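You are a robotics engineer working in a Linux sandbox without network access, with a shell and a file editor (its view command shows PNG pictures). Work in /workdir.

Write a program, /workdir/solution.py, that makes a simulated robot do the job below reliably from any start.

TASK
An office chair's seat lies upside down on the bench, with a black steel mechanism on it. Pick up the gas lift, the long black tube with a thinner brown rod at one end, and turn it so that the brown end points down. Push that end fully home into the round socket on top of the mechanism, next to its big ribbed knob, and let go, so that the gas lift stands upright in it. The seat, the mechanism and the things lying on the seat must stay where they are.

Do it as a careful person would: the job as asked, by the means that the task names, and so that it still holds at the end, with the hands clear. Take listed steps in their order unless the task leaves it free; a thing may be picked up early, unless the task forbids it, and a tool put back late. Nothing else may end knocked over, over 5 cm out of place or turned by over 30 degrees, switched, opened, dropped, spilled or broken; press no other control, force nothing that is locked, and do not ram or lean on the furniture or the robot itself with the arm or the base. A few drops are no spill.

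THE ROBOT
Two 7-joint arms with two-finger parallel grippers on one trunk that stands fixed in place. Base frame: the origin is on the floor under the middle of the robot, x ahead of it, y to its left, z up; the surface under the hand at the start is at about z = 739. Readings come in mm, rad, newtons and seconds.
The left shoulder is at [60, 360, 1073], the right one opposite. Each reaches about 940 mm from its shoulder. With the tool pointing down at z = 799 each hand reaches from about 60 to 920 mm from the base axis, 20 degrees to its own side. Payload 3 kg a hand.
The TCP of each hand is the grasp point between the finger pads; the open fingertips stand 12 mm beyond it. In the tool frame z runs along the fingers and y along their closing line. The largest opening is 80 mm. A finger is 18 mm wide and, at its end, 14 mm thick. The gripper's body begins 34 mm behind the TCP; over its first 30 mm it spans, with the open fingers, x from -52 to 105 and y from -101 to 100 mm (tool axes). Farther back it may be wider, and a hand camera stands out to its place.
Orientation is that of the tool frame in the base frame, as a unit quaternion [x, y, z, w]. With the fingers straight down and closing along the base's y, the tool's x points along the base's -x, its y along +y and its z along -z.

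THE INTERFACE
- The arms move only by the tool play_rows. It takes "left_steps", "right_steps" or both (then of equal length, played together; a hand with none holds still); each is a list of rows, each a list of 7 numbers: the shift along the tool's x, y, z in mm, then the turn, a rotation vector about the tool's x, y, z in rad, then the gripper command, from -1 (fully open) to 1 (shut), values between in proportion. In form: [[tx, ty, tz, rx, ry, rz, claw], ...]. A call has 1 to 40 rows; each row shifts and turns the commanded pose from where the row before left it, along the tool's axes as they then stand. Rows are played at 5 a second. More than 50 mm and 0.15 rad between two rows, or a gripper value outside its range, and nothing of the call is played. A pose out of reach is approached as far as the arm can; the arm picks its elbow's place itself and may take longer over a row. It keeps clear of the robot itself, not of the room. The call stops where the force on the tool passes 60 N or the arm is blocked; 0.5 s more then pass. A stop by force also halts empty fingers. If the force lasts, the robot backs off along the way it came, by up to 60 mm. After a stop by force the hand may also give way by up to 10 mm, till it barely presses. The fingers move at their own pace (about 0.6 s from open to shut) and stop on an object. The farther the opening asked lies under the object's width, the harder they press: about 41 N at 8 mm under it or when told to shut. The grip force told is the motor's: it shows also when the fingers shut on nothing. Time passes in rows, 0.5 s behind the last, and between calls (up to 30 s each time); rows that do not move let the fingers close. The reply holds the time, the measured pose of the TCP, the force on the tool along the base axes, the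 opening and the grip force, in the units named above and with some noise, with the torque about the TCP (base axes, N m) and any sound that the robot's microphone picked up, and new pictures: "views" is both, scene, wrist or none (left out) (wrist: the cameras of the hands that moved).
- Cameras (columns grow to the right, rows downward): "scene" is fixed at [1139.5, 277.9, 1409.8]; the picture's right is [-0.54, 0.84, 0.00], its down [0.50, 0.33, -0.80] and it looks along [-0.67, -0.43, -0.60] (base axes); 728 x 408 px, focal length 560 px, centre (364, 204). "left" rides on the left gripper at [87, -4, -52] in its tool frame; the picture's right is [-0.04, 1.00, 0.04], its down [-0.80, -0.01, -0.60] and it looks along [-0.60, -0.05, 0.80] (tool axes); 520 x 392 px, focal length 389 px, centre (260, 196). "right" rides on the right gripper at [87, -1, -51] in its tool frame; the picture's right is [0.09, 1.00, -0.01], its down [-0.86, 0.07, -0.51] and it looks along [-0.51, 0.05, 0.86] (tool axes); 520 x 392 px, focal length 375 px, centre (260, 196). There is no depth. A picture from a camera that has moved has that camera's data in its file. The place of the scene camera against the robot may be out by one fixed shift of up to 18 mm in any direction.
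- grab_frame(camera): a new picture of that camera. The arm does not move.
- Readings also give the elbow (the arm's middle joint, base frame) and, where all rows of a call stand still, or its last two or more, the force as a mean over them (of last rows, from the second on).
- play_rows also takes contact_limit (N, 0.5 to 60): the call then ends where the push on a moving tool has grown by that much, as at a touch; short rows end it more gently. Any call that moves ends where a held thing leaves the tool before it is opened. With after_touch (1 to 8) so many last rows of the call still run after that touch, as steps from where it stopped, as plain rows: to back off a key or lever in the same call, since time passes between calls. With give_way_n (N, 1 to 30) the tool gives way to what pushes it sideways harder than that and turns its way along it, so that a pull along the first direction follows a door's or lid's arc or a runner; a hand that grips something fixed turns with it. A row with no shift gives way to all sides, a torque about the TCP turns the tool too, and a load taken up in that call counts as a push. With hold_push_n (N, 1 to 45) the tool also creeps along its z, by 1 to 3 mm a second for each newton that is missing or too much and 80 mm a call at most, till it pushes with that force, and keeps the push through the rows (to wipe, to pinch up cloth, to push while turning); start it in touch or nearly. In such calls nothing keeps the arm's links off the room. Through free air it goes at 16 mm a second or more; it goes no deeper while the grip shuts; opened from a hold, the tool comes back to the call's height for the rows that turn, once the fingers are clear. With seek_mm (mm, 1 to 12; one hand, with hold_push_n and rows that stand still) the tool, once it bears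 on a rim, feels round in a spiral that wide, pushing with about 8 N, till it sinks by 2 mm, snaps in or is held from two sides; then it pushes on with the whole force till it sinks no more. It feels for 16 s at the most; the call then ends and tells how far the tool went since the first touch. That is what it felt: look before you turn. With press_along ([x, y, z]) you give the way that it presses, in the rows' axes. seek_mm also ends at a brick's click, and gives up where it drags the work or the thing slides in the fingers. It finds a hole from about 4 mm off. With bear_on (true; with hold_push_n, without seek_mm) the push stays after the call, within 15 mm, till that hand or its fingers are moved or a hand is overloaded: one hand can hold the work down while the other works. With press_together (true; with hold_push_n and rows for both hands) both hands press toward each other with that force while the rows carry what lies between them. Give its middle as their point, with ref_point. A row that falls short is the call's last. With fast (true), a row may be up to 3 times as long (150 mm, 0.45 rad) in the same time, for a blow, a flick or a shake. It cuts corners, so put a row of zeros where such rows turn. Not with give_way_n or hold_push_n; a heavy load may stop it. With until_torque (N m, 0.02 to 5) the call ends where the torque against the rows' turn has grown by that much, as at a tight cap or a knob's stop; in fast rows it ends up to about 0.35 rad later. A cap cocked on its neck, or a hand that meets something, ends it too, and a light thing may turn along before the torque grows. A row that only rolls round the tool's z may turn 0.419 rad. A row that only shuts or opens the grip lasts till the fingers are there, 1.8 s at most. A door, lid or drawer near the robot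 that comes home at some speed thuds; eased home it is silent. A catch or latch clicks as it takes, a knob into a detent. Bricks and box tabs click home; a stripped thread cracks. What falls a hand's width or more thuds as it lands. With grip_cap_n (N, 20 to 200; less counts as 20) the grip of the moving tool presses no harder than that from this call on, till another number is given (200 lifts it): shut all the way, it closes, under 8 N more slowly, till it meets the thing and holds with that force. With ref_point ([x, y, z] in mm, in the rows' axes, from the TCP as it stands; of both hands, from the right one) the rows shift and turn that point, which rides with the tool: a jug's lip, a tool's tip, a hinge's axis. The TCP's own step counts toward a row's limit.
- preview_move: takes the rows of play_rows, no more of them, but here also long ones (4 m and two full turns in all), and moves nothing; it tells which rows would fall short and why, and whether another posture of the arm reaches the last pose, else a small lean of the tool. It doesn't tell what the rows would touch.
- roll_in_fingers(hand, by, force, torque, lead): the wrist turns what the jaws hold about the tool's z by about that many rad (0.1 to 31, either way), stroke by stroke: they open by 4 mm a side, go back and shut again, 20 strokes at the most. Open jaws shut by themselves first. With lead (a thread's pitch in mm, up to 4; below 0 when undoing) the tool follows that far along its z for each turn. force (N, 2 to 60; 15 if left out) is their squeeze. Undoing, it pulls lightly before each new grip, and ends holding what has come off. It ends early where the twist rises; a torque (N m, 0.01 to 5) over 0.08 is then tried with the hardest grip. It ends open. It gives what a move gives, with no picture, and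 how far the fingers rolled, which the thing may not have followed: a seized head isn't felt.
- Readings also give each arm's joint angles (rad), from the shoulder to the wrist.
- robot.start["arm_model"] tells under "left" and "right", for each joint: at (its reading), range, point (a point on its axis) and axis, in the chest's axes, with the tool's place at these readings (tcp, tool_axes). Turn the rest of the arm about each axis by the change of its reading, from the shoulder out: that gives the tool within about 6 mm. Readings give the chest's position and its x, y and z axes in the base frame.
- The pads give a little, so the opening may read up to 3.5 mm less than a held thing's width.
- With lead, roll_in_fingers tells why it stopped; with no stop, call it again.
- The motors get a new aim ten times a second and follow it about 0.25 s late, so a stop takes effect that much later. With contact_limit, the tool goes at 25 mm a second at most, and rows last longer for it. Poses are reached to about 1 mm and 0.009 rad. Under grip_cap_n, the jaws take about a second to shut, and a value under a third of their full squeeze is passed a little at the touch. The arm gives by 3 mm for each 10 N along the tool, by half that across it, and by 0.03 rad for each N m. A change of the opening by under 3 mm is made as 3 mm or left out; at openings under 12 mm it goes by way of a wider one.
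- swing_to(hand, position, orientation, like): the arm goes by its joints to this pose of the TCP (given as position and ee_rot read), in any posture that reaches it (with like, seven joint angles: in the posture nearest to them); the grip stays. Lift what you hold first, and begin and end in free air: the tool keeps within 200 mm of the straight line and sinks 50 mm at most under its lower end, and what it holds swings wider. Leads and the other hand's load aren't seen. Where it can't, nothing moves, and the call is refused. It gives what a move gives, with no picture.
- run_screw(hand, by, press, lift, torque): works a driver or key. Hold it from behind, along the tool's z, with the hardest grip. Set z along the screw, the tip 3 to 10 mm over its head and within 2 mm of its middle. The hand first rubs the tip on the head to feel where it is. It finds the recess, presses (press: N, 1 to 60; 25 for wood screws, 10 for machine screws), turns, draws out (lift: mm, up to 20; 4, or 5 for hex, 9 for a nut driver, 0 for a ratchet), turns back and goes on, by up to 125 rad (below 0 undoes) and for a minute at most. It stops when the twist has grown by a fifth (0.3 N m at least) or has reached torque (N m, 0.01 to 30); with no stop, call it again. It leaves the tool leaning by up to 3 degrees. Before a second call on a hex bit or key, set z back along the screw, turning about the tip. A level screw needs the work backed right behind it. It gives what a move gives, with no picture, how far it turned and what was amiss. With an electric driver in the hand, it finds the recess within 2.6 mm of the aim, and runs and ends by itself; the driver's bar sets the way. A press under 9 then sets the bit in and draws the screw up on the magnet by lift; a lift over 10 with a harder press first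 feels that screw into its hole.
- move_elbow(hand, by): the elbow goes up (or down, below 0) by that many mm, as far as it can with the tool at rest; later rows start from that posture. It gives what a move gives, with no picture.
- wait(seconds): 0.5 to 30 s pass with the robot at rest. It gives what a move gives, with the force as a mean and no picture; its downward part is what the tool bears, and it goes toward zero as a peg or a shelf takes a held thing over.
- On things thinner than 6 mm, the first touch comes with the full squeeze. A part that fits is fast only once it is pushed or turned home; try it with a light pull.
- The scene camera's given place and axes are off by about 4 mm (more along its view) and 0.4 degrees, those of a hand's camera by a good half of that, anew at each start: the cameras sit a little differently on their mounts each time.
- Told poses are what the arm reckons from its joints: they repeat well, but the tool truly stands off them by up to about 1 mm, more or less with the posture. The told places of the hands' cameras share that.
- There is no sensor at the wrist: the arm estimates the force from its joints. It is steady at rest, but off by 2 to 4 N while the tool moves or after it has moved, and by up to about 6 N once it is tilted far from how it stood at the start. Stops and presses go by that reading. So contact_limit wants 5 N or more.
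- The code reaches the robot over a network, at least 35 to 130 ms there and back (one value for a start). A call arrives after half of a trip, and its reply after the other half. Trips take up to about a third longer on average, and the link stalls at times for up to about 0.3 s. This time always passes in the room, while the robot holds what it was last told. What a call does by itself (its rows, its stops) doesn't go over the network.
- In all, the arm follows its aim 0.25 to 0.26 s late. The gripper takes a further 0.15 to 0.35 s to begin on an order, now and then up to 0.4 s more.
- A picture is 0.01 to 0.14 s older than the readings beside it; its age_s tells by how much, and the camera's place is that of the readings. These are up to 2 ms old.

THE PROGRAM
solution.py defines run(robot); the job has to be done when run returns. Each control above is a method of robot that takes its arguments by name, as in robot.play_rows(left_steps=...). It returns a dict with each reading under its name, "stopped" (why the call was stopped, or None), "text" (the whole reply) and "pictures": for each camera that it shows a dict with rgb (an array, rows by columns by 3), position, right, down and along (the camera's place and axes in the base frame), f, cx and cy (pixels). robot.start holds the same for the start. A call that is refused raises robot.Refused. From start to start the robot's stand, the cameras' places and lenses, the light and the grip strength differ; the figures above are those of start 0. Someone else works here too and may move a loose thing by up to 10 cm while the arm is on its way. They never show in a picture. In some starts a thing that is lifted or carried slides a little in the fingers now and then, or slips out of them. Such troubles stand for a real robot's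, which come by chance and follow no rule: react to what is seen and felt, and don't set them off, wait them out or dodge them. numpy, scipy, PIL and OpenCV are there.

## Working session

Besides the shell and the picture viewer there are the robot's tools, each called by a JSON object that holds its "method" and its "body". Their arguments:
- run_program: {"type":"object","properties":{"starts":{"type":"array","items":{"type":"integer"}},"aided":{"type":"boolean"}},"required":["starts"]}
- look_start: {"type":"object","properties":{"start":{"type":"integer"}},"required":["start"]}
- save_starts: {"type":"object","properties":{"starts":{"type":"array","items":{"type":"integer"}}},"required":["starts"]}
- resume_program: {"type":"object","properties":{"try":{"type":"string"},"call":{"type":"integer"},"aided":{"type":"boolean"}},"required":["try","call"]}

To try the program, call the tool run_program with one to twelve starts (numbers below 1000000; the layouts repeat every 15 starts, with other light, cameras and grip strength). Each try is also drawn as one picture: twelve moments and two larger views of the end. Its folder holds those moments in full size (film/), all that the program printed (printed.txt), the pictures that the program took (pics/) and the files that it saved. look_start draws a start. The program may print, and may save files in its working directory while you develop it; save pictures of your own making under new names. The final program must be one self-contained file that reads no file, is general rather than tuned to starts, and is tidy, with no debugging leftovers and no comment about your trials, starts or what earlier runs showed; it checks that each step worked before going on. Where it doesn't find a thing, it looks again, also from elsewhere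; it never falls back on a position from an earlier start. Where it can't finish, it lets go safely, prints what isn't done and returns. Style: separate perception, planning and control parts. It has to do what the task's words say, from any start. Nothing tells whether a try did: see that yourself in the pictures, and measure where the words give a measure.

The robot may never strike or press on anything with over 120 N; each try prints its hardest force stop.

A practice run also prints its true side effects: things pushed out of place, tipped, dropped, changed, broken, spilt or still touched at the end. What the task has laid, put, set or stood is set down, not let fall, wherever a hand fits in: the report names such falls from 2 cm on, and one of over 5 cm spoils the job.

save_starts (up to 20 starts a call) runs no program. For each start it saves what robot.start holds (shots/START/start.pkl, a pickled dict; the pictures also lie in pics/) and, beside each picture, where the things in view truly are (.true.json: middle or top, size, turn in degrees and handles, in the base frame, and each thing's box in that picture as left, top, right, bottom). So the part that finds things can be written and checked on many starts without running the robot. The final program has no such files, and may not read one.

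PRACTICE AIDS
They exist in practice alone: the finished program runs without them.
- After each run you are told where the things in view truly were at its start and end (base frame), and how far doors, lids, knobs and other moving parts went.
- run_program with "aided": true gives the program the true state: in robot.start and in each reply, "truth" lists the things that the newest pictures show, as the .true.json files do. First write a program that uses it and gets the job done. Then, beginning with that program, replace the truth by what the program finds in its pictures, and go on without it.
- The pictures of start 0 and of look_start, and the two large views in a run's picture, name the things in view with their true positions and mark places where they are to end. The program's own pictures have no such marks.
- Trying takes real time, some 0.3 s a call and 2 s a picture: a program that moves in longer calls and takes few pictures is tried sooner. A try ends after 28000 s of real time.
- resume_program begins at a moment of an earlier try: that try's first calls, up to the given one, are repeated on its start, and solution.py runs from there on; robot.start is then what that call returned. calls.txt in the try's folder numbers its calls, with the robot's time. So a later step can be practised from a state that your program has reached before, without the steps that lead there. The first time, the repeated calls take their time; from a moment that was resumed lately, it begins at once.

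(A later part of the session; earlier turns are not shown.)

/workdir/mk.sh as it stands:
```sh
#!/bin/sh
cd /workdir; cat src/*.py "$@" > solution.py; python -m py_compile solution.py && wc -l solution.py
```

{"method": "resume_program", "body": {"try": "056_start215", "call": 254}}

```text
start 215: the program ran to its end; ended at 431 s after 86 calls; force stops 0; side effects: none; picture: runs/057_start215/film.png
truly, at the start (base frame, mm): tilt housing middle [753.0, 88.0, 761.0], turned to -0.0 degrees (shut 0.0, open 10.0); tilt tension knob middle [712.0, 93.0, 810.0], turned to 0.0 degrees (shut 0.0, open 720.0); machine screw middle [660.0, 51.0, 742.0], turned -97.0 degrees; gas lift outer tube middle [536.0, -202.0, 685.0], slid to -0.0 (shut 0.0, open 93.0); machine screw middle [757.0, 167.0, 737.0], turned 73.0 degrees; seat height lever middle [767.0, -109.0, 775.0], turned to -0.0 degrees (shut 0.0, open 9.0); gas lift middle [706.0, -209.0, 685.0], turned -92.0 degrees; chair tilt mechanism middle [771.0, 86.0, 751.0], turned -97.0 degrees; long cross-head screwdriver middle [644.0, -1.0, 744.0], turned -21.0 degrees; chair seat middle [766.0, 86.0, 702.0], turned -97.0 degrees; sponge middle [699.0, -431.0, 677.0]
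truly, at the end (base frame, mm): tilt housing middle [753.0, 81.0, 761.0], turned to -0.0 degrees (shut 0.0, open 10.0); gas lift outer tube middle [793.0, 72.0, 1027.0], slid to -0.0 (shut 0.0, open 93.0); gas lift middle [793.0, 72.0, 858.0], turned -179.0 degrees; seat height lever middle [748.0, -117.0, 775.0], turned to -0.0 degrees (shut 0.0, open 9.0); tilt tension knob middle [713.0, 89.0, 810.0], turned to 0.0 degrees (shut 0.0, open 720.0); long cross-head screwdriver middle [644.0, 0.0, 744.0], turned -21.0 degrees; chair tilt mechanism middle [771.0, 77.0, 751.0], turned -102.0 degrees; machine screw middle [660.0, 51.0, 742.0], turned -97.0 degrees; chair seat middle [766.0, 86.0, 702.0], turned -97.0 degrees; machine screw middle [757.0, 167.0, 737.0], turned 73.0 degrees
truly, parts that move: tilt housing turns from 0 (shut) to 10 (open) degrees: -0 at the start, -0 to -0 on the way, -0 at the end; tilt tension knob turns from 0 (shut) to 720 (open) degrees: 0 at the start, 0 to 0 on the way, 0 at the end; gas lift outer tube slides from 0 (shut) to 93 (open) mm: -0 at the start, -0 to -0 on the way, -0 at the end; seat height lever turns from 0 (shut) to 9 (open) degrees: -0 at the start, -0 to -0 on the way, -0 at the end
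Done: the gas lift stands in the socket, pushed home.
```

```bash
cd /workdir && dev/T 057_start215 "locate_held|locate_tog|TROUBLE|thud|snap|STOP|stopped|straighten|renew|raise_upright play|carry<" 130 | head -32
```

```text
 >> locate_held lift [ 802.51 -143.86 730.03] ax [ 5.5 21.32 52.9 ] k 0.958
12 straighten<raise_upright r [ 794.2 -140.9 1059.9] F [ 1.7 2.6 -11. ] w 44.9 
 >> locate_held lift [ 803. -138.1 734.56] ax [-0.15 -1.17 57.29] k 0.958
24 straighten<renew_grip r [ 795.1 -134.5 1064.4] F [-0.1 1.9 -5.9] w 44.9 
25 renew_grip<raise_upright r C [ 795.5 -134.3 1062. ] F [-1.1 1.4 -7.3] w 44.9 STOP 3
26 renew_grip<raise_upright r [ 794.8 -133.8 1062.1] F [-0.8 0.9 0.4] w 56.1 
27 grasp_low<renew_grip r C [ 795.6 -135.1 937.8] F [-1.2 0.9 2.4] w 56.1 
29 lift_off<renew_grip r [ 795.8 -135.1 952.3] F [ -0.2 1.4 -10.4] w 46.9 
30 straighten<raise_upright r [ 794. -132.6 957.4] F [ 1.1 1.3 -9.5] w 46.9 
31 raise_upright r C [ 793.8 -132.4 1002.7] F [ 1.2 1.5 -10. ] w 46.9 
 >> locate_held lift [ 798.63 -133.95 802.08] ax [-1.12 0.03 57.29] k 0.958
44 carry<bring_to_socket r C [ 789.5 88.2 1044.7] F [ 0.5 -1.2 -9.6] w 46.9 
 >> locate_held lift [799. 81.87 840.72] ax [-1.74 0.53 57.27] k 0.958
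 >> locate_together sock [794.53 74.46 805.87] k 0.972 | lift [799. 81.87 840.72] ax [-1.74 0.53 57.27] k 0.958
 >> locate_held lift [795.19 74.14 833.88] ax [ 0.16 -0.15 57.3 ] k 0.958
 >> locate_together sock [795.16 73.58 805.37] k 0.979 | lift [795.19 74.14 833.88] ax [ 0.16 -0.15 57.3 ] k 0.958
59 lower_into_socket r C [ 790.7 77.8 1008.4] F [-0.6 0.9 -3.1] w 45.9 STOP 9
 >> locate_held lift [783.22 75.58 833.29] ax [ 2.39 -0.17 57.25] k 0.958
 >> locate_together sock [795.2 73.3 805.06] k 0.978 | lift [783.22 75.58 833.29] ax [ 2.39 -0.17 57.25] k 0.958
 >> locate_held lift [795.38 73.79 832.07] ax [-0.15 0.02 57.3 ] k 0.958
 >> locate_together sock [795.09 73.49 804.97] k 0.974 | lift [795.38 73.79 832.07] ax [-0.15 0.02 57.3 ] k 0.958
72 lower_into_socket r C [793.7 74.7 980.3] F [ 1.5 1.3 -6.1] w 45.9 STOP 13
77 push_home r {25.0} [793.9 75.1 978.3] F [-1.1 -2.1 24.7] w 45.5 snap 
```

View /workdir/runs/057_start215/film.png

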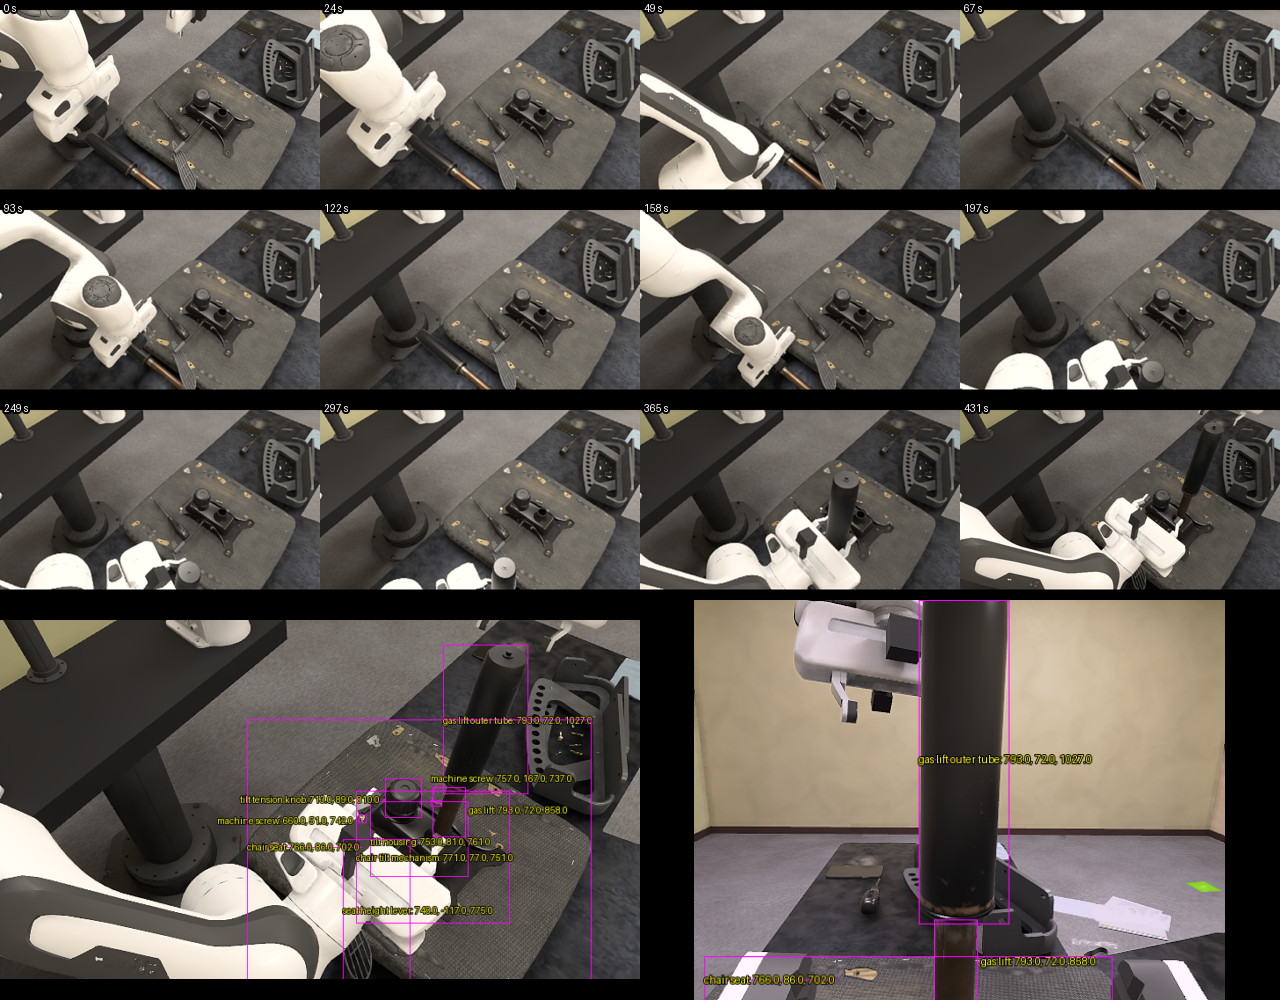

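```bash
cd /workdir && python - <<'E'
import glob,re,numpy as np
for f in sorted(glob.glob('runs/0[45]*/log.txt')):
    L=open(f).read().split('\n')
    for i,l in enumerate(L):
        if re.search(r' t [\d.]+ carry<',l) and ('thud' in l or 'stopped' in l):
            nx=next((m for m in L[i+1:i+22] if '>> locate_held' in m or 'TROUBLE' in m),'')
            m=re.search(r'ax \[(.*?)\]',nx); t=np.degrees(np.arccos(min(1,float(m.group(1).split()[2])/57.3))) if m else -1
            z=re.search(r'lift \[(.*?)\]',nx); F=re.search(r'F \[(.*?)\]',l).group(1).split()[2]
            print(f[5:-8].replace('_start','_'),'T' if 'thud' in l else '-','S' if 'stopped' in l else '-',F,round(t),end=' | ')
E
```

```text
040_145 - S -7.9 0 | 040_146 - S -12.4 2 | 040_154 - S -8.1 1 | 040_156 T S -0.8 0 | 040_160 - S -11.4 0 | 040_161 - S -8.5 0 | 040_162 T S 1.4 -1 | 041_145 - S -7.9 0 | 042_139 T S -0.8 -1 | 042_139 T S 1.1 -1 | 043_211 - S -12.3 1 | 043_214 - S -10.7 1 | 043_215 T S 1.7 2 | 043_215 T S 1. -1 | 043_220 - S -5.2 1 | 043_221 T S 1.5 -1 | 043_221 - S -12.6 0 | 044_223 T S 4.4 -1 | 044_227 - S 3.9 1 | 044_227 - S 1.7 2 | 044_229 - S -6.1 0 | 044_235 - S -11.8 2 | 044_236 - S -10.8 1 | 045_211 - S -10.7 0 | 045_229 - S -7.1 1 | 046_242 T S 0.7 1 | 046_244 - S -10.3 2 | 046_250 - S -10.3 0 | 047_251 - S -10.7 0 | 047_259 - S -6.1 1 | 047_260 T S 2.1 -1 | 052_34 - S -7.6 2 | 054_279 - S -14.4 0 | 055_1000 - S -6.8 5 | 055_230 T S 5. -1 | 055_230 - S -9. 0 | 055_245 - S 6.6 -1 | 055_278 T S 8.3 -1 | 055_278 - S 4.4 5 | 056_124 T S 0.5 0 | 056_124 - S -5.3 1 | 056_215 T S 1.1 0 | 056_215 T S -8.7 23 | 056_229 - S -6.5 0 | 056_271 - S -7.8 1 | 056_279 T S -10.8 -1 | 056_34 - S -8.2 0 | 
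```

```bash
cd /workdir && ./mk.sh && cp solution.py /tmp/solution_058.py && cp -r src /tmp/src_058 && awk 'length>120{print FILENAME": "FNR}' solution.py; python - <<'E'
import ast,re,collections
s=open('/workdir/solution.py').read(); t=ast.parse(s)
names=set()
for n in ast.walk(t):
    if isinstance(n,(ast.FunctionDef,ast.ClassDef)): names.add(n.name)
for n in t.body:
    if isinstance(n,ast.Assign):
        for x in ast.walk(n.targets[0]):
            if isinstance(x,ast.Name): names.add(x.id)
    if isinstance(n,(ast.Import,ast.ImportFrom)):
        for a in n.names: names.add(a.asname or a.name)
print('unused:',[n for n in names if len(re.findall(r'\b'+n+r'\b',s))<2])
print([l for l in s.split('\n') if re.search(r'open\(|pickle|truth|print\(',l)])
E
python -m pyflakes solution.py 2>&1 | head
```

```text
1429 solution.py
unused: ['__matmul__', 'run']
['            print("Done: the gas lift stands in the socket, pushed home.")', '            print(f"Setback: {trouble}.")', '        print(f"The gas lift could not be put back: {trouble}.")', '    print("Not done: the gas lift is not home in the socket.")']
python3.13: No module named pyflakes
```

{"method": "run_program", "body": {"starts": [300,301,302,303,304,305,306,307,308,309,310,311]}}

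```text
start 300: the program ran to its end; ended at 127 s after 85 calls; force stops 0; side effects: none; picture: runs/058_start300/film.png
truly, at the start (base frame, mm): tilt housing middle [739.0, 71.0, 852.0], turned to -0.0 degrees (shut 0.0, open 10.0); tilt tension knob middle [693.0, 76.0, 908.0], turned to 0.0 degrees (shut 0.0, open 720.0); machine screw middle [634.0, 29.0, 830.0], turned -97.0 degrees; machine screw middle [744.0, 160.0, 824.0], turned 73.0 degrees; chair tilt mechanism middle [760.0, 68.0, 840.0], turned -97.0 degrees; gas lift outer tube middle [777.0, -291.0, 1028.0], slid to -0.0 (shut 0.0, open 106.0); long cross-head screwdriver middle [616.0, -30.0, 832.0], turned -21.0 degrees; chair seat middle [754.0, 68.0, 785.0], turned -97.0 degrees; seat height lever middle [755.0, -154.0, 867.0], turned to -0.0 degrees (shut 0.0, open 9.0); gas lift middle [777.0, -291.0, 835.0], turned -98.0 degrees
truly, at the end (base frame, mm): tilt housing middle [744.0, 72.0, 852.0], turned to -0.0 degrees (shut 0.0, open 10.0); gas lift outer tube middle [790.0, 66.0, 1154.0], slid to -0.0 (shut 0.0, open 106.0); gas lift middle [790.0, 66.0, 962.0], turned -41.0 degrees; tilt tension knob middle [698.0, 77.0, 908.0], turned to 0.0 degrees (shut 0.0, open 720.0); machine screw middle [635.0, 29.0, 830.0], turned -98.0 degrees; long cross-head screwdriver middle [616.0, -30.0, 832.0], turned -11.0 degrees; machine screw middle [745.0, 160.0, 824.0], turned 73.0 degrees; chair tilt mechanism middle [765.0, 69.0, 840.0], turned -97.0 degrees; seat height lever middle [759.0, -153.0, 867.0], turned to -0.0 degrees (shut 0.0, open 9.0); chair seat middle [756.0, 68.0, 785.0], turned -97.0 degrees
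truly, parts that move: tilt housing turns from 0 (shut) to 10 (open) degrees: -0 at the start, -0 to -0 on the way, -0 at the end; tilt tension knob turns from 0 (shut) to 720 (open) degrees: 0 at the start, 0 to 0 on the way, 0 at the end; gas lift outer tube slides from 0 (shut) to 106 (open) mm: -0 at the start, -0 to -0 on the way, -0 at the end; seat height lever turns from 0 (shut) to 9 (open) degrees: -0 at the start, -0 to -0 on the way, -0 at the end; castor wheel turns from 0 (shut) to 360 (open) degrees: 0 at the start, 0 to 0 on the way, 0 at the end
Done: the gas lift stands in the socket, pushed home.

start 301: the simulator could not run this start; take another

start 302: the program ran to its end; ended at 124 s after 87 calls; force stops 0; side effects: none; picture: runs/058_start302/film.png
truly, at the start (base frame, mm): tilt housing middle [757.0, 146.0, 758.0], turned to -0.0 degrees (shut 0.0, open 10.0); gas lift outer tube middle [566.0, -151.0, 683.0], slid to -0.0 (shut 0.0, open 93.0); gas lift middle [735.0, -163.0, 683.0], turned -94.0 degrees; tilt tension knob middle [716.0, 147.0, 808.0], turned to 0.0 degrees (shut 0.0, open 720.0); seat height lever middle [791.0, -49.0, 772.0], turned to -0.0 degrees (shut 0.0, open 9.0); sponge middle [827.0, -389.0, 674.0]; machine screw middle [753.0, 225.0, 734.0], turned 79.0 degrees; scrubbing brush middle [755.0, -515.0, 702.0], turned -88.0 degrees; machine screw middle [669.0, 100.0, 739.0], turned -91.0 degrees; long cross-head screwdriver middle [658.0, 46.0, 741.0], turned -15.0 degrees; chair tilt mechanism middle [776.0, 146.0, 748.0], turned -91.0 degrees; chair seat middle [771.0, 145.0, 700.0], turned -91.0 degrees
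truly, at the end (base frame, mm): tilt housing middle [756.0, 146.0, 758.0], turned to -0.0 degrees (shut 0.0, open 10.0); gas lift outer tube middle [797.0, 145.0, 1025.0], slid to -0.0 (shut 0.0, open 93.0); gas lift middle [797.0, 145.0, 855.0], turned 174.0 degrees; seat height lever middle [790.0, -50.0, 772.0], turned to -0.0 degrees (shut 0.0, open 9.0); tilt tension knob middle [715.0, 146.0, 808.0], turned to 0.0 degrees (shut 0.0, open 720.0); long cross-head screwdriver middle [658.0, 47.0, 740.0], turned -16.0 degrees; machine screw middle [669.0, 100.0, 739.0], turned -91.0 degrees; chair tilt mechanism middle [775.0, 145.0, 748.0], turned -91.0 degrees; machine screw middle [753.0, 225.0, 734.0], turned 79.0 degrees; chair seat middle [771.0, 145.0, 700.0], turned -91.0 degrees
truly, parts that move: tilt housing turns from 0 (shut) to 10 (open) degrees: -0 at the start, -0 to -0 on the way, -0 at the end; gas lift outer tube slides from 0 (shut) to 93 (open) mm: -0 at the start, -0 to -0 on the way, -0 at the end; tilt tension knob turns from 0 (shut) to 720 (open) degrees: 0 at the start, 0 to 0 on the way, 0 at the end; seat height lever turns from 0 (shut) to 9 (open) degrees: -0 at the start, -0 to -0 on the way, -0 at the end; castor wheel turns from 0 (shut) to 360 (open) degrees: 0 at the start, 0 to 0 on the way, 0 at the end; castor wheel turns from 0 (shut) to 360 (open) degrees: 0 at the start, 0 to 0 on the way, 0 at the end
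Done: the gas lift stands in the socket, pushed home.

start 303: the program ran to its end; ended at 148 s after 100 calls; force stops 0; side effects: none; picture: runs/058_start303/film.png
truly, at the start (base frame, mm): tilt housing middle [730.0, 103.0, 867.0], turned to -0.0 degrees (shut 0.0, open 10.0); tilt tension knob middle [683.0, 108.0, 924.0], turned to 0.0 degrees (shut 0.0, open 720.0); machine screw middle [733.0, 194.0, 839.0], turned 74.0 degrees; machine screw middle [624.0, 59.0, 845.0], turned -96.0 degrees; gas lift outer tube middle [759.0, -257.0, 1045.0], slid to -0.0 (shut 0.0, open 107.0); chair tilt mechanism middle [751.0, 101.0, 855.0], turned -96.0 degrees; chair seat middle [745.0, 101.0, 800.0], turned -96.0 degrees; long cross-head screwdriver middle [607.0, -1.0, 847.0], turned -20.0 degrees; seat height lever middle [751.0, -124.0, 883.0], turned to -0.0 degrees (shut 0.0, open 9.0); lid middle [749.0, -433.0, 979.0], turned 3.0 degrees; oil can middle [550.0, -406.0, 853.0], turned 104.0 degrees; gas lift middle [759.0, -257.0, 850.0], turned -95.0 degrees
truly, at the end (base frame, mm): tilt housing middle [730.0, 103.0, 867.0], turned to -0.0 degrees (shut 0.0, open 10.0); gas lift outer tube middle [777.0, 99.0, 1173.0], slid to -0.0 (shut 0.0, open 107.0); gas lift middle [777.0, 99.0, 978.0], turned -47.0 degrees; tilt tension knob middle [683.0, 108.0, 924.0], turned to 0.0 degrees (shut 0.0, open 720.0); machine screw middle [624.0, 59.0, 845.0], turned -96.0 degrees; long cross-head screwdriver middle [607.0, -1.0, 847.0], turned -20.0 degrees; chair tilt mechanism middle [751.0, 101.0, 855.0], turned -96.0 degrees; machine screw middle [733.0, 194.0, 839.0], turned 74.0 degrees; seat height lever middle [751.0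, -123.0, 883.0], turned to -0.0 degrees (shut 0.0, open 9.0); chair seat middle [745.0, 101.0, 800.0], turned -96.0 degrees
truly, parts that move: tilt housing turns from 0 (shut) to 10 (open) degrees: -0 at the start, -0 to -0 on the way, -0 at the end; tilt tension knob turns from 0 (shut) to 720 (open) degrees: 0 at the start, 0 to 0 on the way, 0 at the end; gas lift outer tube slides from 0 (shut) to 107 (open) mm: -0 at the start, -0 to -0 on the way, -0 at the end; seat height lever turns from 0 (shut) to 9 (open) degrees: -0 at the start, -0 to -0 on the way, -0 at the end; castor wheel turns from 0 (shut) to 360 (open) degrees: 0 at the start, 0 to 0 on the way, 0 at the end
Done: the gas lift stands in the socket, pushed home.

start 304: the program ran to its end; ended at 180 s after 120 calls; force stops 0; side effects: none; picture: runs/058_start304/film.png
truly, at the start (base frame, mm): tilt housing middle [752.0, 185.0, 854.0], turned to -0.0 degrees (shut 0.0, open 10.0); lid middle [696.0, -176.0, 965.0], turned -169.0 degrees; gas lift outer tube middle [861.0, -168.0, 1031.0], slid to -0.0 (shut 0.0, open 107.0); tilt tension knob middle [705.0, 181.0, 911.0], turned to 0.0 degrees (shut 0.0, open 720.0); machine screw middle [738.0, 274.0, 826.0], turned 84.0 degrees; water bottle middle [696.0, -176.0, 855.0], turned -169.0 degrees; machine screw middle [656.0, 122.0, 832.0], turned -85.0 degrees; kitchen roll middle [696.0, -346.0, 864.0], turned 166.0 degrees; seat height lever middle [812.0, -34.0, 869.0], turned to -0.0 degrees (shut 0.0, open 9.0); chair tilt mechanism middle [773.0, 187.0, 842.0], turned -85.0 degrees; gas lift middle [861.0, -168.0, 837.0], turned -89.0 degrees; long cross-head screwdriver middle [650.0, 60.0,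 834.0], turned -10.0 degrees; chair seat middle [767.0, 185.0, 787.0], turned -85.0 degrees
truly, at the end (base frame, mm): tilt housing middle [752.0, 185.0, 854.0], turned to -0.0 degrees (shut 0.0, open 10.0); gas lift outer tube middle [799.0, 188.0, 1159.0], slid to -0.0 (shut 0.0, open 107.0); gas lift middle [799.0, 188.0, 965.0], turned 18.0 degrees; lid middle [696.0, -176.0, 965.0], turned -169.0 degrees; tilt tension knob middle [705.0, 181.0, 911.0], turned to 0.0 degrees (shut 0.0, open 720.0); seat height lever middle [812.0, -34.0, 869.0], turned to -0.0 degrees (shut 0.0, open 9.0); long cross-head screwdriver middle [650.0, 60.0, 834.0], turned -10.0 degrees; machine screw middle [738.0, 274.0, 826.0], turned 84.0 degrees; machine screw middle [656.0, 122.0, 832.0], turned -85.0 degrees; chair tilt mechanism middle [773.0, 186.0, 842.0], turned -85.0 degrees; water bottle middle [696.0, -176.0, 855.0], turned -169.0 degrees; chair seat middle [767.0, 185.0, 787.0], turned -85.0 degrees
truly, parts that move: tilt housing turns from 0 (shut) to 10 (open) degrees: -0 at the start, -0 to -0 on the way, -0 at the end; gas lift outer tube slides from 0 (shut) to 107 (open) mm: -0 at the start, -0 to -0 on the way, -0 at the end; tilt tension knob turns from 0 (shut) to 720 (open) degrees: 0 at the start, 0 to 0 on the way, 0 at the end; seat height lever turns from 0 (shut) to 9 (open) degrees: -0 at the start, -0 to -0 on the way, -0 at the end
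Done: the gas lift stands in the socket, pushed home.

start 305: the program ran to its end; ended at 120 s after 83 calls; force stops 0; side effects: none; picture: runs/058_start305/film.png
truly, at the start (base frame, mm): tilt housing middle [723.0, 92.0, 814.0], turned to -0.0 degrees (shut 0.0, open 10.0); tilt tension knob middle [679.0, 97.0, 868.0], turned to 0.0 degrees (shut 0.0, open 720.0); machine screw middle [727.0, 176.0, 788.0], turned 73.0 degrees; machine screw middle [623.0, 52.0, 794.0], turned -97.0 degrees; chair tilt mechanism middle [742.0, 89.0, 803.0], turned -97.0 degrees; chair seat middle [737.0, 89.0, 752.0], turned -97.0 degrees; long cross-head screwdriver middle [606.0, -4.0, 796.0], turned -21.0 degrees; gas lift outer tube middle [483.0, -212.0, 734.0], slid to -0.0 (shut 0.0, open 100.0); seat height lever middle [737.0, -120.0, 829.0], turned to -0.0 degrees (shut 0.0, open 9.0); gas lift middle [663.0, -234.0, 734.0], turned -97.0 degrees
truly, at the end (base frame, mm): tilt housing middle [723.0, 92.0, 814.0], turned to -0.0 degrees (shut 0.0, open 10.0); gas lift outer tube middle [766.0, 86.0, 1100.0], slid to -0.0 (shut 0.0, open 100.0); gas lift middle [766.0, 86.0, 918.0], turned -179.0 degrees; seat height lever middle [737.0, -120.0, 829.0], turned to -0.0 degrees (shut 0.0, open 9.0); tilt tension knob middle [679.0, 97.0, 868.0], turned to 0.0 degrees (shut 0.0, open 720.0); long cross-head screwdriver middle [606.0, -4.0, 796.0], turned -21.0 degrees; machine screw middle [727.0, 176.0, 788.0], turned 73.0 degrees; machine screw middle [623.0, 52.0, 794.0], turned -97.0 degrees; chair tilt mechanism middle [742.0, 89.0, 803.0], turned -97.0 degrees; chair seat middle [737.0, 89.0, 752.0], turned -97.0 degrees
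truly, parts that move: tilt housing turns from 0 (shut) to 10 (open) degrees: -0 at the start, -0 to -0 on the way, -0 at the end; tilt tension knob turns from 0 (shut) to 720 (open) degrees: 0 at the start, 0 to 0 on the way, 0 at the end; gas lift outer tube slides from 0 (shut) to 100 (open) mm: -0 at the start, -0 to -0 on the way, -0 at the end; seat height lever turns from 0 (shut) to 9 (open) degrees: -0 at the start, -0 to -0 on the way, -0 at the end; castor wheel turns from 0 (shut) to 360 (open) degrees: 0 at the start, 0 to 0 on the way, 0 at the end; castor wheel turns from 0 (shut) to 360 (open) degrees: 0 at the start, 0 to 0 on the way, 0 at the end; castor wheel turns from 0 (shut) to 360 (open) degrees: 0 at the start, 0 to 0 on the way, 0 at the end
Done: the gas lift stands in the socket, pushed home.

start 306: the program ran to its end; ended at 122 s after 85 calls; force stops 0; side effects: none; picture: runs/058_start306/film.png
truly, at the start (base frame, mm): tilt housing middle [740.0, 120.0, 751.0], turned to -0.0 degrees (shut 0.0, open 10.0); tilt tension knob middle [699.0, 122.0, 801.0], turned to 0.0 degrees (shut 0.0, open 720.0); machine screw middle [739.0, 199.0, 727.0], turned 77.0 degrees; machine screw middle [650.0, 76.0, 732.0], turned -93.0 degrees; gas lift outer tube middle [539.0, -181.0, 676.0], slid to -0.0 (shut 0.0, open 94.0); seat height lever middle [767.0, -77.0, 765.0], turned to -0.0 degrees (shut 0.0, open 9.0); gas lift middle [708.0, -194.0, 676.0], turned -94.0 degrees; chair tilt mechanism middle [759.0, 119.0, 741.0], turned -93.0 degrees; long cross-head screwdriver middle [637.0, 23.0, 735.0], turned -17.0 degrees; chair seat middle [753.0, 118.0, 693.0], turned -93.0 degrees; sponge middle [753.0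, -375.0, 668.0]
truly, at the end (base frame, mm): tilt housing middle [740.0, 120.0, 751.0], turned to -0.0 degrees (shut 0.0, open 10.0); gas lift outer tube middle [781.0, 118.0, 1019.0], slid to -0.0 (shut 0.0, open 94.0); gas lift middle [781.0, 118.0, 848.0], turned -178.0 degrees; seat height lever middle [767.0, -77.0, 765.0], turned to -0.0 degrees (shut 0.0, open 9.0); tilt tension knob middle [699.0, 122.0, 801.0], turned to 0.0 degrees (shut 0.0, open 720.0); long cross-head screwdriver middle [637.0, 23.0, 735.0], turned -17.0 degrees; machine screw middle [650.0, 76.0, 732.0], turned -93.0 degrees; machine screw middle [739.0, 199.0, 727.0], turned 77.0 degrees; chair tilt mechanism middle [759.0, 119.0, 741.0], turned -93.0 degrees; chair seat middle [753.0, 118.0, 693.0], turned -93.0 degrees
truly, parts that move: tilt housing turns from 0 (shut) to 10 (open) degrees: -0 at the start, -0 to -0 on the way, -0 at the end; tilt tension knob turns from 0 (shut) to 720 (open) degrees: 0 at the start, 0 to 0 on the way, 0 at the end; gas lift outer tube slides from 0 (shut) to 94 (open) mm: -0 at the start, -0 to -0 on the way, -0 at the end; seat height lever turns from 0 (shut) to 9 (open) degrees: -0 at the start, -0 to -0 on the way, -0 at the end; castor wheel turns from 0 (shut) to 360 (open) degrees: 0 at the start, 0 to 0 on the way, 0 at the end; castor wheel turns from 0 (shut) to 360 (open) degrees: 0 at the start, 0 to 0 on the way, 0 at the end; castor wheel turns from 0 (shut) to 360 (open) degrees: 0 at the start, 0 to 0 on the way, 0 at the end
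Done: the gas lift stands in the socket, pushed home.

start 307: the program ran to its end; ended at 188 s after 125 calls; force stops 0; side effects: none; picture: runs/058_start307/film.png
truly, at the start (base frame, mm): tilt housing middle [673.0, 187.0, 866.0], turned to -0.0 degrees (shut 0.0, open 10.0); tilt tension knob middle [625.0, 186.0, 923.0], turned to 0.0 degrees (shut 0.0, open 720.0); gas lift outer tube middle [762.0, -163.0, 1043.0], slid to -0.0 (shut 0.0, open 107.0); machine screw middle [663.0, 277.0, 838.0], turned 82.0 degrees; oil can middle [598.0, -347.0, 852.0], turned 95.0 degrees; chair tilt mechanism middle [694.0, 188.0, 854.0], turned -88.0 degrees; seat height lever middle [723.0, -34.0, 881.0], turned to -0.0 degrees (shut 0.0, open 9.0); machine screw middle [574.0, 129.0, 844.0], turned -88.0 degrees; long cross-head screwdriver middle [565.0, 67.0, 846.0], turned -12.0 degrees; gas lift middle [762.0, -163.0, 849.0], turned -88.0 degrees; chair seat middle [688.0, 187.0, 799.0], turned -88.0 degrees
truly, at the end (base frame, mm): tilt housing middle [673.0, 187.0, 866.0], turned to -0.0 degrees (shut 0.0, open 10.0); gas lift outer tube middle [719.0, 189.0, 1171.0], slid to -0.0 (shut 0.0, open 107.0); gas lift middle [719.0, 189.0, 977.0], turned -30.0 degrees; tilt tension knob middle [625.0, 185.0, 923.0], turned to 0.0 degrees (shut 0.0, open 720.0); machine screw middle [574.0, 129.0, 844.0], turned -88.0 degrees; long cross-head screwdriver middle [565.0, 67.0, 846.0], turned -12.0 degrees; machine screw middle [663.0, 277.0, 838.0], turned 82.0 degrees; chair tilt mechanism middle [694.0, 188.0, 854.0], turned -88.0 degrees; seat height lever middle [723.0, -34.0, 881.0], turned to -0.0 degrees (shut 0.0, open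 9.0); chair seat middle [688.0, 187.0, 799.0], turned -88.0 degrees
truly, parts that move: tilt housing turns from 0 (shut) to 10 (open) degrees: -0 at the start, -0 to -0 on the way, -0 at the end; tilt tension knob turns from 0 (shut) to 720 (open) degrees: 0 at the start, 0 to 0 on the way, 0 at the end; gas lift outer tube slides from 0 (shut) to 107 (open) mm: -0 at the start, -0 to -0 on the way, -0 at the end; seat height lever turns from 0 (shut) to 9 (open) degrees: -0 at the start, -0 to -0 on the way, -0 at the end; castor wheel turns from 0 (shut) to 360 (open) degrees: 0 at the start, 0 to 0 on the way, 0 at the end
Setback: the gas lift did not come up with the fingers.
Done: the gas lift stands in the socket, pushed home.

start 308: the program ran to its end; ended at 124 s after 83 calls; force stops 0; side effects: none; picture: runs/058_start308/film.png
truly, at the start (base frame, mm): tilt housing middle [724.0, 52.0, 859.0], turned to -0.0 degrees (shut 0.0, open 10.0); gas lift outer tube middle [766.0, -297.0, 1036.0], slid to -0.0 (shut 0.0, open 107.0); tilt tension knob middle [677.0, 56.0, 916.0], turned to 0.0 degrees (shut 0.0, open 720.0); kitchen roll middle [537.0, -428.0, 869.0], turned -85.0 degrees; machine screw middle [725.0, 142.0, 831.0], turned 75.0 degrees; machine screw middle [619.0, 6.0, 837.0], turned -95.0 degrees; chair tilt mechanism middle [745.0, 50.0, 847.0], turned -95.0 degrees; gas lift middle [766.0, -297.0, 842.0], turned -99.0 degrees; long cross-head screwdriver middle [604.0, -54.0, 840.0], turned -19.0 degrees; seat height lever middle [748.0, -173.0, 875.0], turned to -0.0 degrees (shut 0.0, open 9.0); chair seat middle [739.0, 50.0, 793.0], turned -95.0 degrees
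truly, at the end (base frame, mm): tilt housing middle [724.0, 52.0, 859.0], turned to -0.0 degrees (shut 0.0, open 10.0); gas lift outer tube middle [770.0, 48.0, 1163.0], slid to -0.0 (shut 0.0, open 107.0); gas lift middle [770.0, 48.0, 970.0], turned -40.0 degrees; tilt tension knob middle [677.0, 56.0, 916.0], turned to 0.0 degrees (shut 0.0, open 720.0); machine screw middle [619.0, 6.0, 837.0], turned -95.0 degrees; long cross-head screwdriver middle [604.0, -54.0, 840.0], turned -19.0 degrees; machine screw middle [725.0, 142.0, 831.0], turned 75.0 degrees; chair tilt mechanism middle [745.0, 50.0, 847.0], turned -95.0 degrees; seat height lever middle [748.0, -173.0, 875.0], turned to -0.0 degrees (shut 0.0, open 9.0); chair seat middle [739.0, 50.0, 793.0], turned -95.0 degrees
truly, parts that move: tilt housing turns from 0 (shut) to 10 (open) degrees: -0 at the start, -0 to -0 on the way, -0 at the end; gas lift outer tube slides from 0 (shut) to 107 (open) mm: -0 at the start, -0 to -0 on the way, -0 at the end; tilt tension knob turns from 0 (shut) to 720 (open) degrees: 0 at the start, 0 to 0 on the way, 0 at the end; seat height lever turns from 0 (shut) to 9 (open) degrees: -0 at the start, -0 to -0 on the way, -0 at the end; castor wheel turns from 0 (shut) to 360 (open) degrees: 0 at the start, 0 to 0 on the way, 0 at the end
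Done: the gas lift stands in the socket, pushed home.

start 309: the program ran to its end; ended at 274 s after 199 calls; force stops 0; side effects: none; picture: runs/058_start309/film.png
truly, at the start (base frame, mm): tilt housing middle [685.0, 135.0, 864.0], turned to -0.0 degrees (shut 0.0, open 10.0); gas lift outer tube middle [726.0, -226.0, 1040.0], slid to -0.0 (shut 0.0, open 106.0); tilt tension knob middle [639.0, 138.0, 920.0], turned to 0.0 degrees (shut 0.0, open 720.0); machine screw middle [583.0, 86.0, 842.0], turned -93.0 degrees; machine screw middle [684.0, 224.0, 836.0], turned 77.0 degrees; seat height lever middle [716.0, -88.0, 879.0], turned to -0.0 degrees (shut 0.0, open 9.0); chair tilt mechanism middle [707.0, 134.0, 852.0], turned -93.0 degrees; gas lift middle [726.0, -226.0, 847.0], turned -90.0 degrees; long cross-head screwdriver middle [569.0, 26.0, 845.0], turned -17.0 degrees; chair seat middle [701.0, 134.0, 797.0], turned -93.0 degrees; mug middle [566.0, -387.0, 802.0], turned -173.0 degrees
truly, at the end (base frame, mm): tilt housing middle [685.0, 135.0, 864.0], turned to -0.0 degrees (shut 0.0, open 10.0); gas lift outer tube middle [732.0, 133.0, 1167.0], slid to -0.0 (shut 0.0, open 106.0); gas lift middle [732.0, 133.0, 974.0], turned -23.0 degrees; tilt tension knob middle [639.0, 138.0, 920.0], turned to 0.0 degrees (shut 0.0, open 720.0); machine screw middle [583.0, 86.0, 842.0], turned -93.0 degrees; long cross-head screwdriver middle [569.0, 26.0, 845.0], turned -17.0 degrees; machine screw middle [684.0, 225.0, 836.0], turned 77.0 degrees; chair tilt mechanism middle [707.0, 134.0, 852.0], turned -93.0 degrees; seat height lever middle [716.0, -88.0, 879.0], turned to -0.0 degrees (shut 0.0, open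 9.0); chair seat middle [701.0, 134.0, 797.0], turned -93.0 degrees
truly, parts that move: tilt housing turns from 0 (shut) to 10 (open) degrees: -0 at the start, -0 to -0 on the way, -0 at the end; gas lift outer tube slides from 0 (shut) to 106 (open) mm: -0 at the start, -0 to -0 on the way, -0 at the end; tilt tension knob turns from 0 (shut) to 720 (open) degrees: 0 at the start, 0 to 0 on the way, 0 at the end; seat height lever turns from 0 (shut) to 9 (open) degrees: -0 at the start, -0 to -0 on the way, -0 at the end; castor wheel turns from 0 (shut) to 360 (open) degrees: 0 at the start, 0 to 0 on the way, 0 at the end
Setback: the gas lift did not come up with the fingers.
Done: the gas lift stands in the socket, pushed home.

start 310: the program ran to its end; ended at 125 s after 84 calls; force stops 0; side effects: none; picture: runs/058_start310/film.png
truly, at the start (base frame, mm): tilt housing middle [763.0, 127.0, 859.0], turned to -0.0 degrees (shut 0.0, open 10.0); lid middle [665.0, -316.0, 972.0], turned 59.0 degrees; gas lift outer tube middle [809.0, -239.0, 1038.0], slid to -0.0 (shut 0.0, open 108.0); water bottle middle [665.0, -316.0, 860.0], turned 59.0 degrees; tilt tension knob middle [716.0, 131.0, 917.0], turned to 0.0 degrees (shut 0.0, open 720.0); seat height lever middle [783.0, -101.0, 875.0], turned to -0.0 degrees (shut 0.0, open 9.0); gas lift middle [809.0, -239.0, 842.0], turned -97.0 degrees; machine screw middle [766.0, 217.0, 831.0], turned 74.0 degrees; machine screw middle [657.0, 82.0, 837.0], turned -96.0 degrees; long cross-head screwdriver middle [639.0, 21.0, 840.0], turned -20.0 degrees; kitchen roll middle [555.0, -592.0, 869.0], turned -125.0 degrees; chair tilt mechanism middle [784.0, 124.0, 848.0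], turned -96.0 degrees
truly, at the end (base frame, mm): tilt housing middle [763.0, 127.0, 859.0], turned to -0.0 degrees (shut 0.0, open 10.0); gas lift outer tube middle [810.0, 122.0, 1167.0], slid to -0.0 (shut 0.0, open 108.0); gas lift middle [810.0, 122.0, 971.0], turned -42.0 degrees; tilt tension knob middle [716.0, 131.0, 917.0], turned to 0.0 degrees (shut 0.0, open 720.0); machine screw middle [657.0, 82.0, 837.0], turned -96.0 degrees; long cross-head screwdriver middle [639.0, 21.0, 840.0], turned -20.0 degrees; machine screw middle [766.0, 217.0, 831.0], turned 74.0 degrees; chair tilt mechanism middle [784.0, 124.0, 848.0], turned -96.0 degrees; seat height lever middle [783.0, -101.0, 875.0], turned to -0.0 degrees (shut 0.0, open 9.0); chair seat middle [778.0, 124.0, 792.0], turned -96.0 degrees; lid middle [665.0, -316.0, 972.0], turned 59.0 degrees
truly, parts that move: tilt housing turns from 0 (shut) to 10 (open) degrees: -0 at the start, -0 to -0 on the way, -0 at the end; gas lift outer tube slides from 0 (shut) to 108 (open) mm: -0 at the start, -0 to -0 on the way, -0 at the end; tilt tension knob turns from 0 (shut) to 720 (open) degrees: 0 at the start, 0 to 0 on the way, 0 at the end; seat height lever turns from 0 (shut) to 9 (open) degrees: -0 at the start, -0 to -0 on the way, -0 at the end
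Done: the gas lift stands in the socket, pushed home.

start 311: the program ran to its end; ended at 179 s after 126 calls; force stops 0; side effects: none; picture: runs/058_start311/film.png
truly, at the start (base frame, mm): tilt housing middle [743.0, 261.0, 740.0], turned to -0.0 degrees (shut 0.0, open 10.0); tilt tension knob middle [702.0, 257.0, 789.0], turned to 0.0 degrees (shut 0.0, open 720.0); machine screw middle [729.0, 338.0, 716.0], turned 86.0 degrees; machine screw middle [661.0, 205.0, 721.0], turned -84.0 degrees; chair tilt mechanism middle [761.0, 263.0, 729.0], turned -84.0 degrees; gas lift outer tube middle [582.0, -75.0, 665.0], slid to -0.0 (shut 0.0, open 93.0); long cross-head screwdriver middle [657.0, 151.0, 723.0], turned -8.0 degrees; chair seat middle [756.0, 262.0, 682.0], turned -84.0 degrees; seat height lever middle [800.0, 73.0, 753.0], turned to -0.0 degrees (shut 0.0, open 9.0); gas lift middle [749.0, -47.0, 665.0], turned -80.0 degrees
truly, at the end (base frame, mm): tilt housing middle [743.0, 261.0, 740.0], turned to -0.0 degrees (shut 0.0, open 10.0); gas lift outer tube middle [783.0, 265.0, 1005.0], slid to -0.0 (shut 0.0, open 93.0); gas lift middle [783.0, 265.0, 836.0], turned -133.0 degrees; tilt tension knob middle [702.0, 257.0, 789.0], turned to 0.0 degrees (shut 0.0, open 720.0); machine screw middle [729.0, 338.0, 716.0], turned 86.0 degrees; machine screw middle [661.0, 205.0, 721.0], turned -84.0 degrees; long cross-head screwdriver middle [657.0, 151.0, 723.0], turned -8.0 degrees; chair tilt mechanism middle [761.0, 263.0, 729.0], turned -84.0 degrees; seat height lever middle [800.0, 73.0, 753.0], turned to -0.0 degrees (shut 0.0, open 9.0); chair seat middle [756.0, 262.0, 682.0], turned -84.0 degrees
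truly, parts that move: tilt housing turns from 0 (shut) to 10 (open) degrees: -0 at the start, -0 to -0 on the way, -0 at the end; tilt tension knob turns from 0 (shut) to 720 (open) degrees: 0 at the start, 0 to 0 on the way, 0 at the end; gas lift outer tube slides from 0 (shut) to 93 (open) mm: -0 at the start, -0 to -0 on the way, -0 at the end; seat height lever turns from 0 (shut) to 9 (open) degrees: -0 at the start, -0 to -0 on the way, -0 at the end; castor wheel turns from 0 (shut) to 360 (open) degrees: -0 at the start, -0 to -0 on the way, -0 at the end; castor wheel turns from 0 (shut) to 360 (open) degrees: -0 at the start, -0 to -0 on the way, -0 at the end; castor wheel turns from 0 (shut) to 360 (open) degrees: -0 at the start, -0 to -0 on the way, -0 at the end
Done: the gas lift stands in the socket, pushed home.
```

View /workdir/runs/058_start300/film.png

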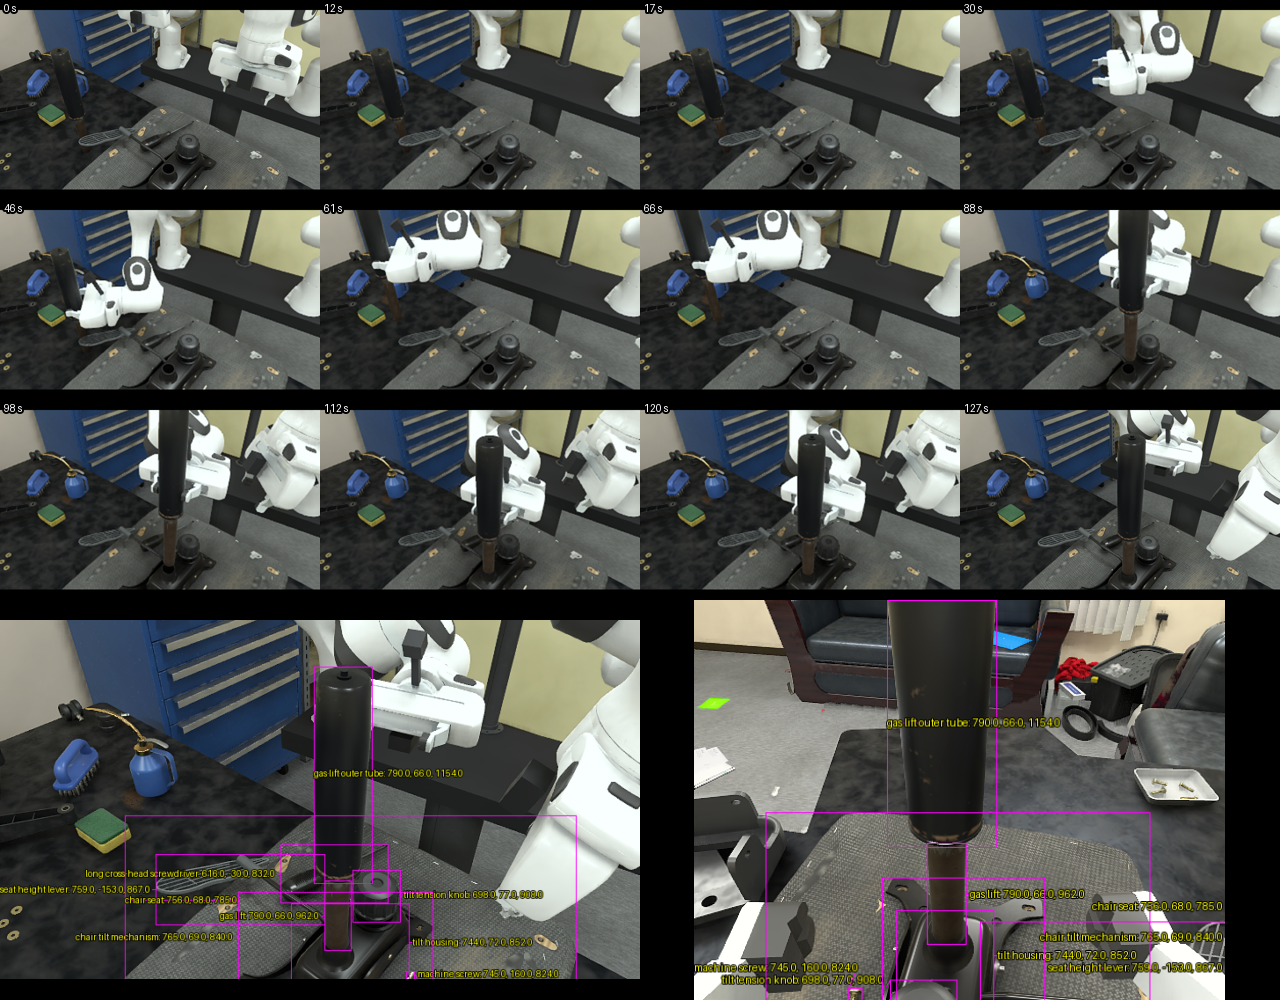

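```bash
cd /workdir && tail -36 runs/058_start300/calls.txt | tr '\n' ';'; echo; dev/T 056_start278 "locate_tog|lower_into|push_home|settle|let_go" 130 | grep -v "watch<" | tail -22
```

```text
50 66.2 s preview_move;51 81.2 s play_rows;52 87.8 s play_rows;53 87.9 s preview_move;54 88.0 s preview_move;55 88.1 s preview_move;56 88.2 s preview_move;57 88.3 s preview_move;58 88.4 s preview_move;59 88.5 s preview_move;60 91.1 s play_rows;61 91.2 s grab_frame;62 93.3 s play_rows;63 93.4 s grab_frame;64 94.8 s play_rows;65 96.2 s play_rows;66 96.2 s grab_frame;67 98.4 s play_rows;68 98.5 s grab_frame;69 100.0 s play_rows;70 101.0 s play_rows;71 102.0 s play_rows;72 105.8 s play_rows;73 107.4 s play_rows;74 109.0 s play_rows;75 110.1 s wait;76 111.9 s play_rows;77 114.5 s play_rows;78 117.1 s play_rows;79 119.7 s play_rows;80 121.7 s play_rows;81 123.7 s play_rows;82 125.1 s play_rows;83 125.2 s grab_frame;84 127.2 s play_rows;85 127.3 s grab_frame;
 >> locate_together sock [771.76 46.39 904.46] k 1.092 | lift [759.26 45.15 936.88] ax [ 2.26 0.69 57.25] k 1.080
64 line_up<lower_into_socket r [ 768. 48.5 1167.4] F [ 6.4 -1.7 -4.4] w 52.8 
65 line_up<lower_into_socket r C [ 771.4 47.2 1163.3] F [ 4.4 -0.9 -4.5] w 52.8 
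 >> locate_together sock [771.58 47.06 905.04] k 1.105 | lift [771.14 47.51 932.88] ax [ 0.19 -0.11 57.3 ] k 1.080
69 line_up<lower_into_socket r [ 771.8 46.9 1163.1] F [ 4.9 -2.3 -3.7] w 52.8 
70 line_up<lower_into_socket r [ 771.8 46.9 1163.1] F [ 4.8 -2.3 -3.6] w 52.8 
71 line_up<lower_into_socket r [ 772.4 45.6 1163.3] F [ 6. -2.6 -3.6] w 52.8 
72 lower_into_socket r C [ 771.9 46.7 1102.8] F [ 5.8 -0.3 0.7] w 52.8 STOP 13
73 settle<push_home r [ 771.6 46.7 1103. ] F [ 4.4 -1.4 5.8] w 79.8 
74 settle<push_home r [ 771.9 46.1 1099.4] F [ 4.3 -2.3 3.2] w 79.8 
75 settle<push_home wait r [ 771.8 46.2 1099.5] F [ 4.3 -2.3 3.1] w 79.8 
76 grasp<settle r [ 771.9 45.7 1098. ] F [ 5.6 -1.6 4.3] w 52.5 
77 push_home r {25.0} [ 773. 45.9 1097.8] F [ 6.4 -1.4 24.6] w 52.5 
78 push_home r {35.0} [ 773.4 46.2 1097.9] F [ 5.9 -1.3 34.9] w 52.6 snap 
79 push_home r {8.0} [ 773.4 46.2 1097.8] F [ 7.8 -0.2 7.3] w 52.6 
80 let_go r [ 773.4 46.3 1097.8] F [ 4.5 -1.5 3.5] w 79.7 
81 let_go r [ 712.3 40. 1092.6] F [ 6.3 -4. 3.6] w 79.7 
82 let_go r [ 623.1 31.3 1136.9] F [ 6.9 -2.3 5.4] w 79.7 
```

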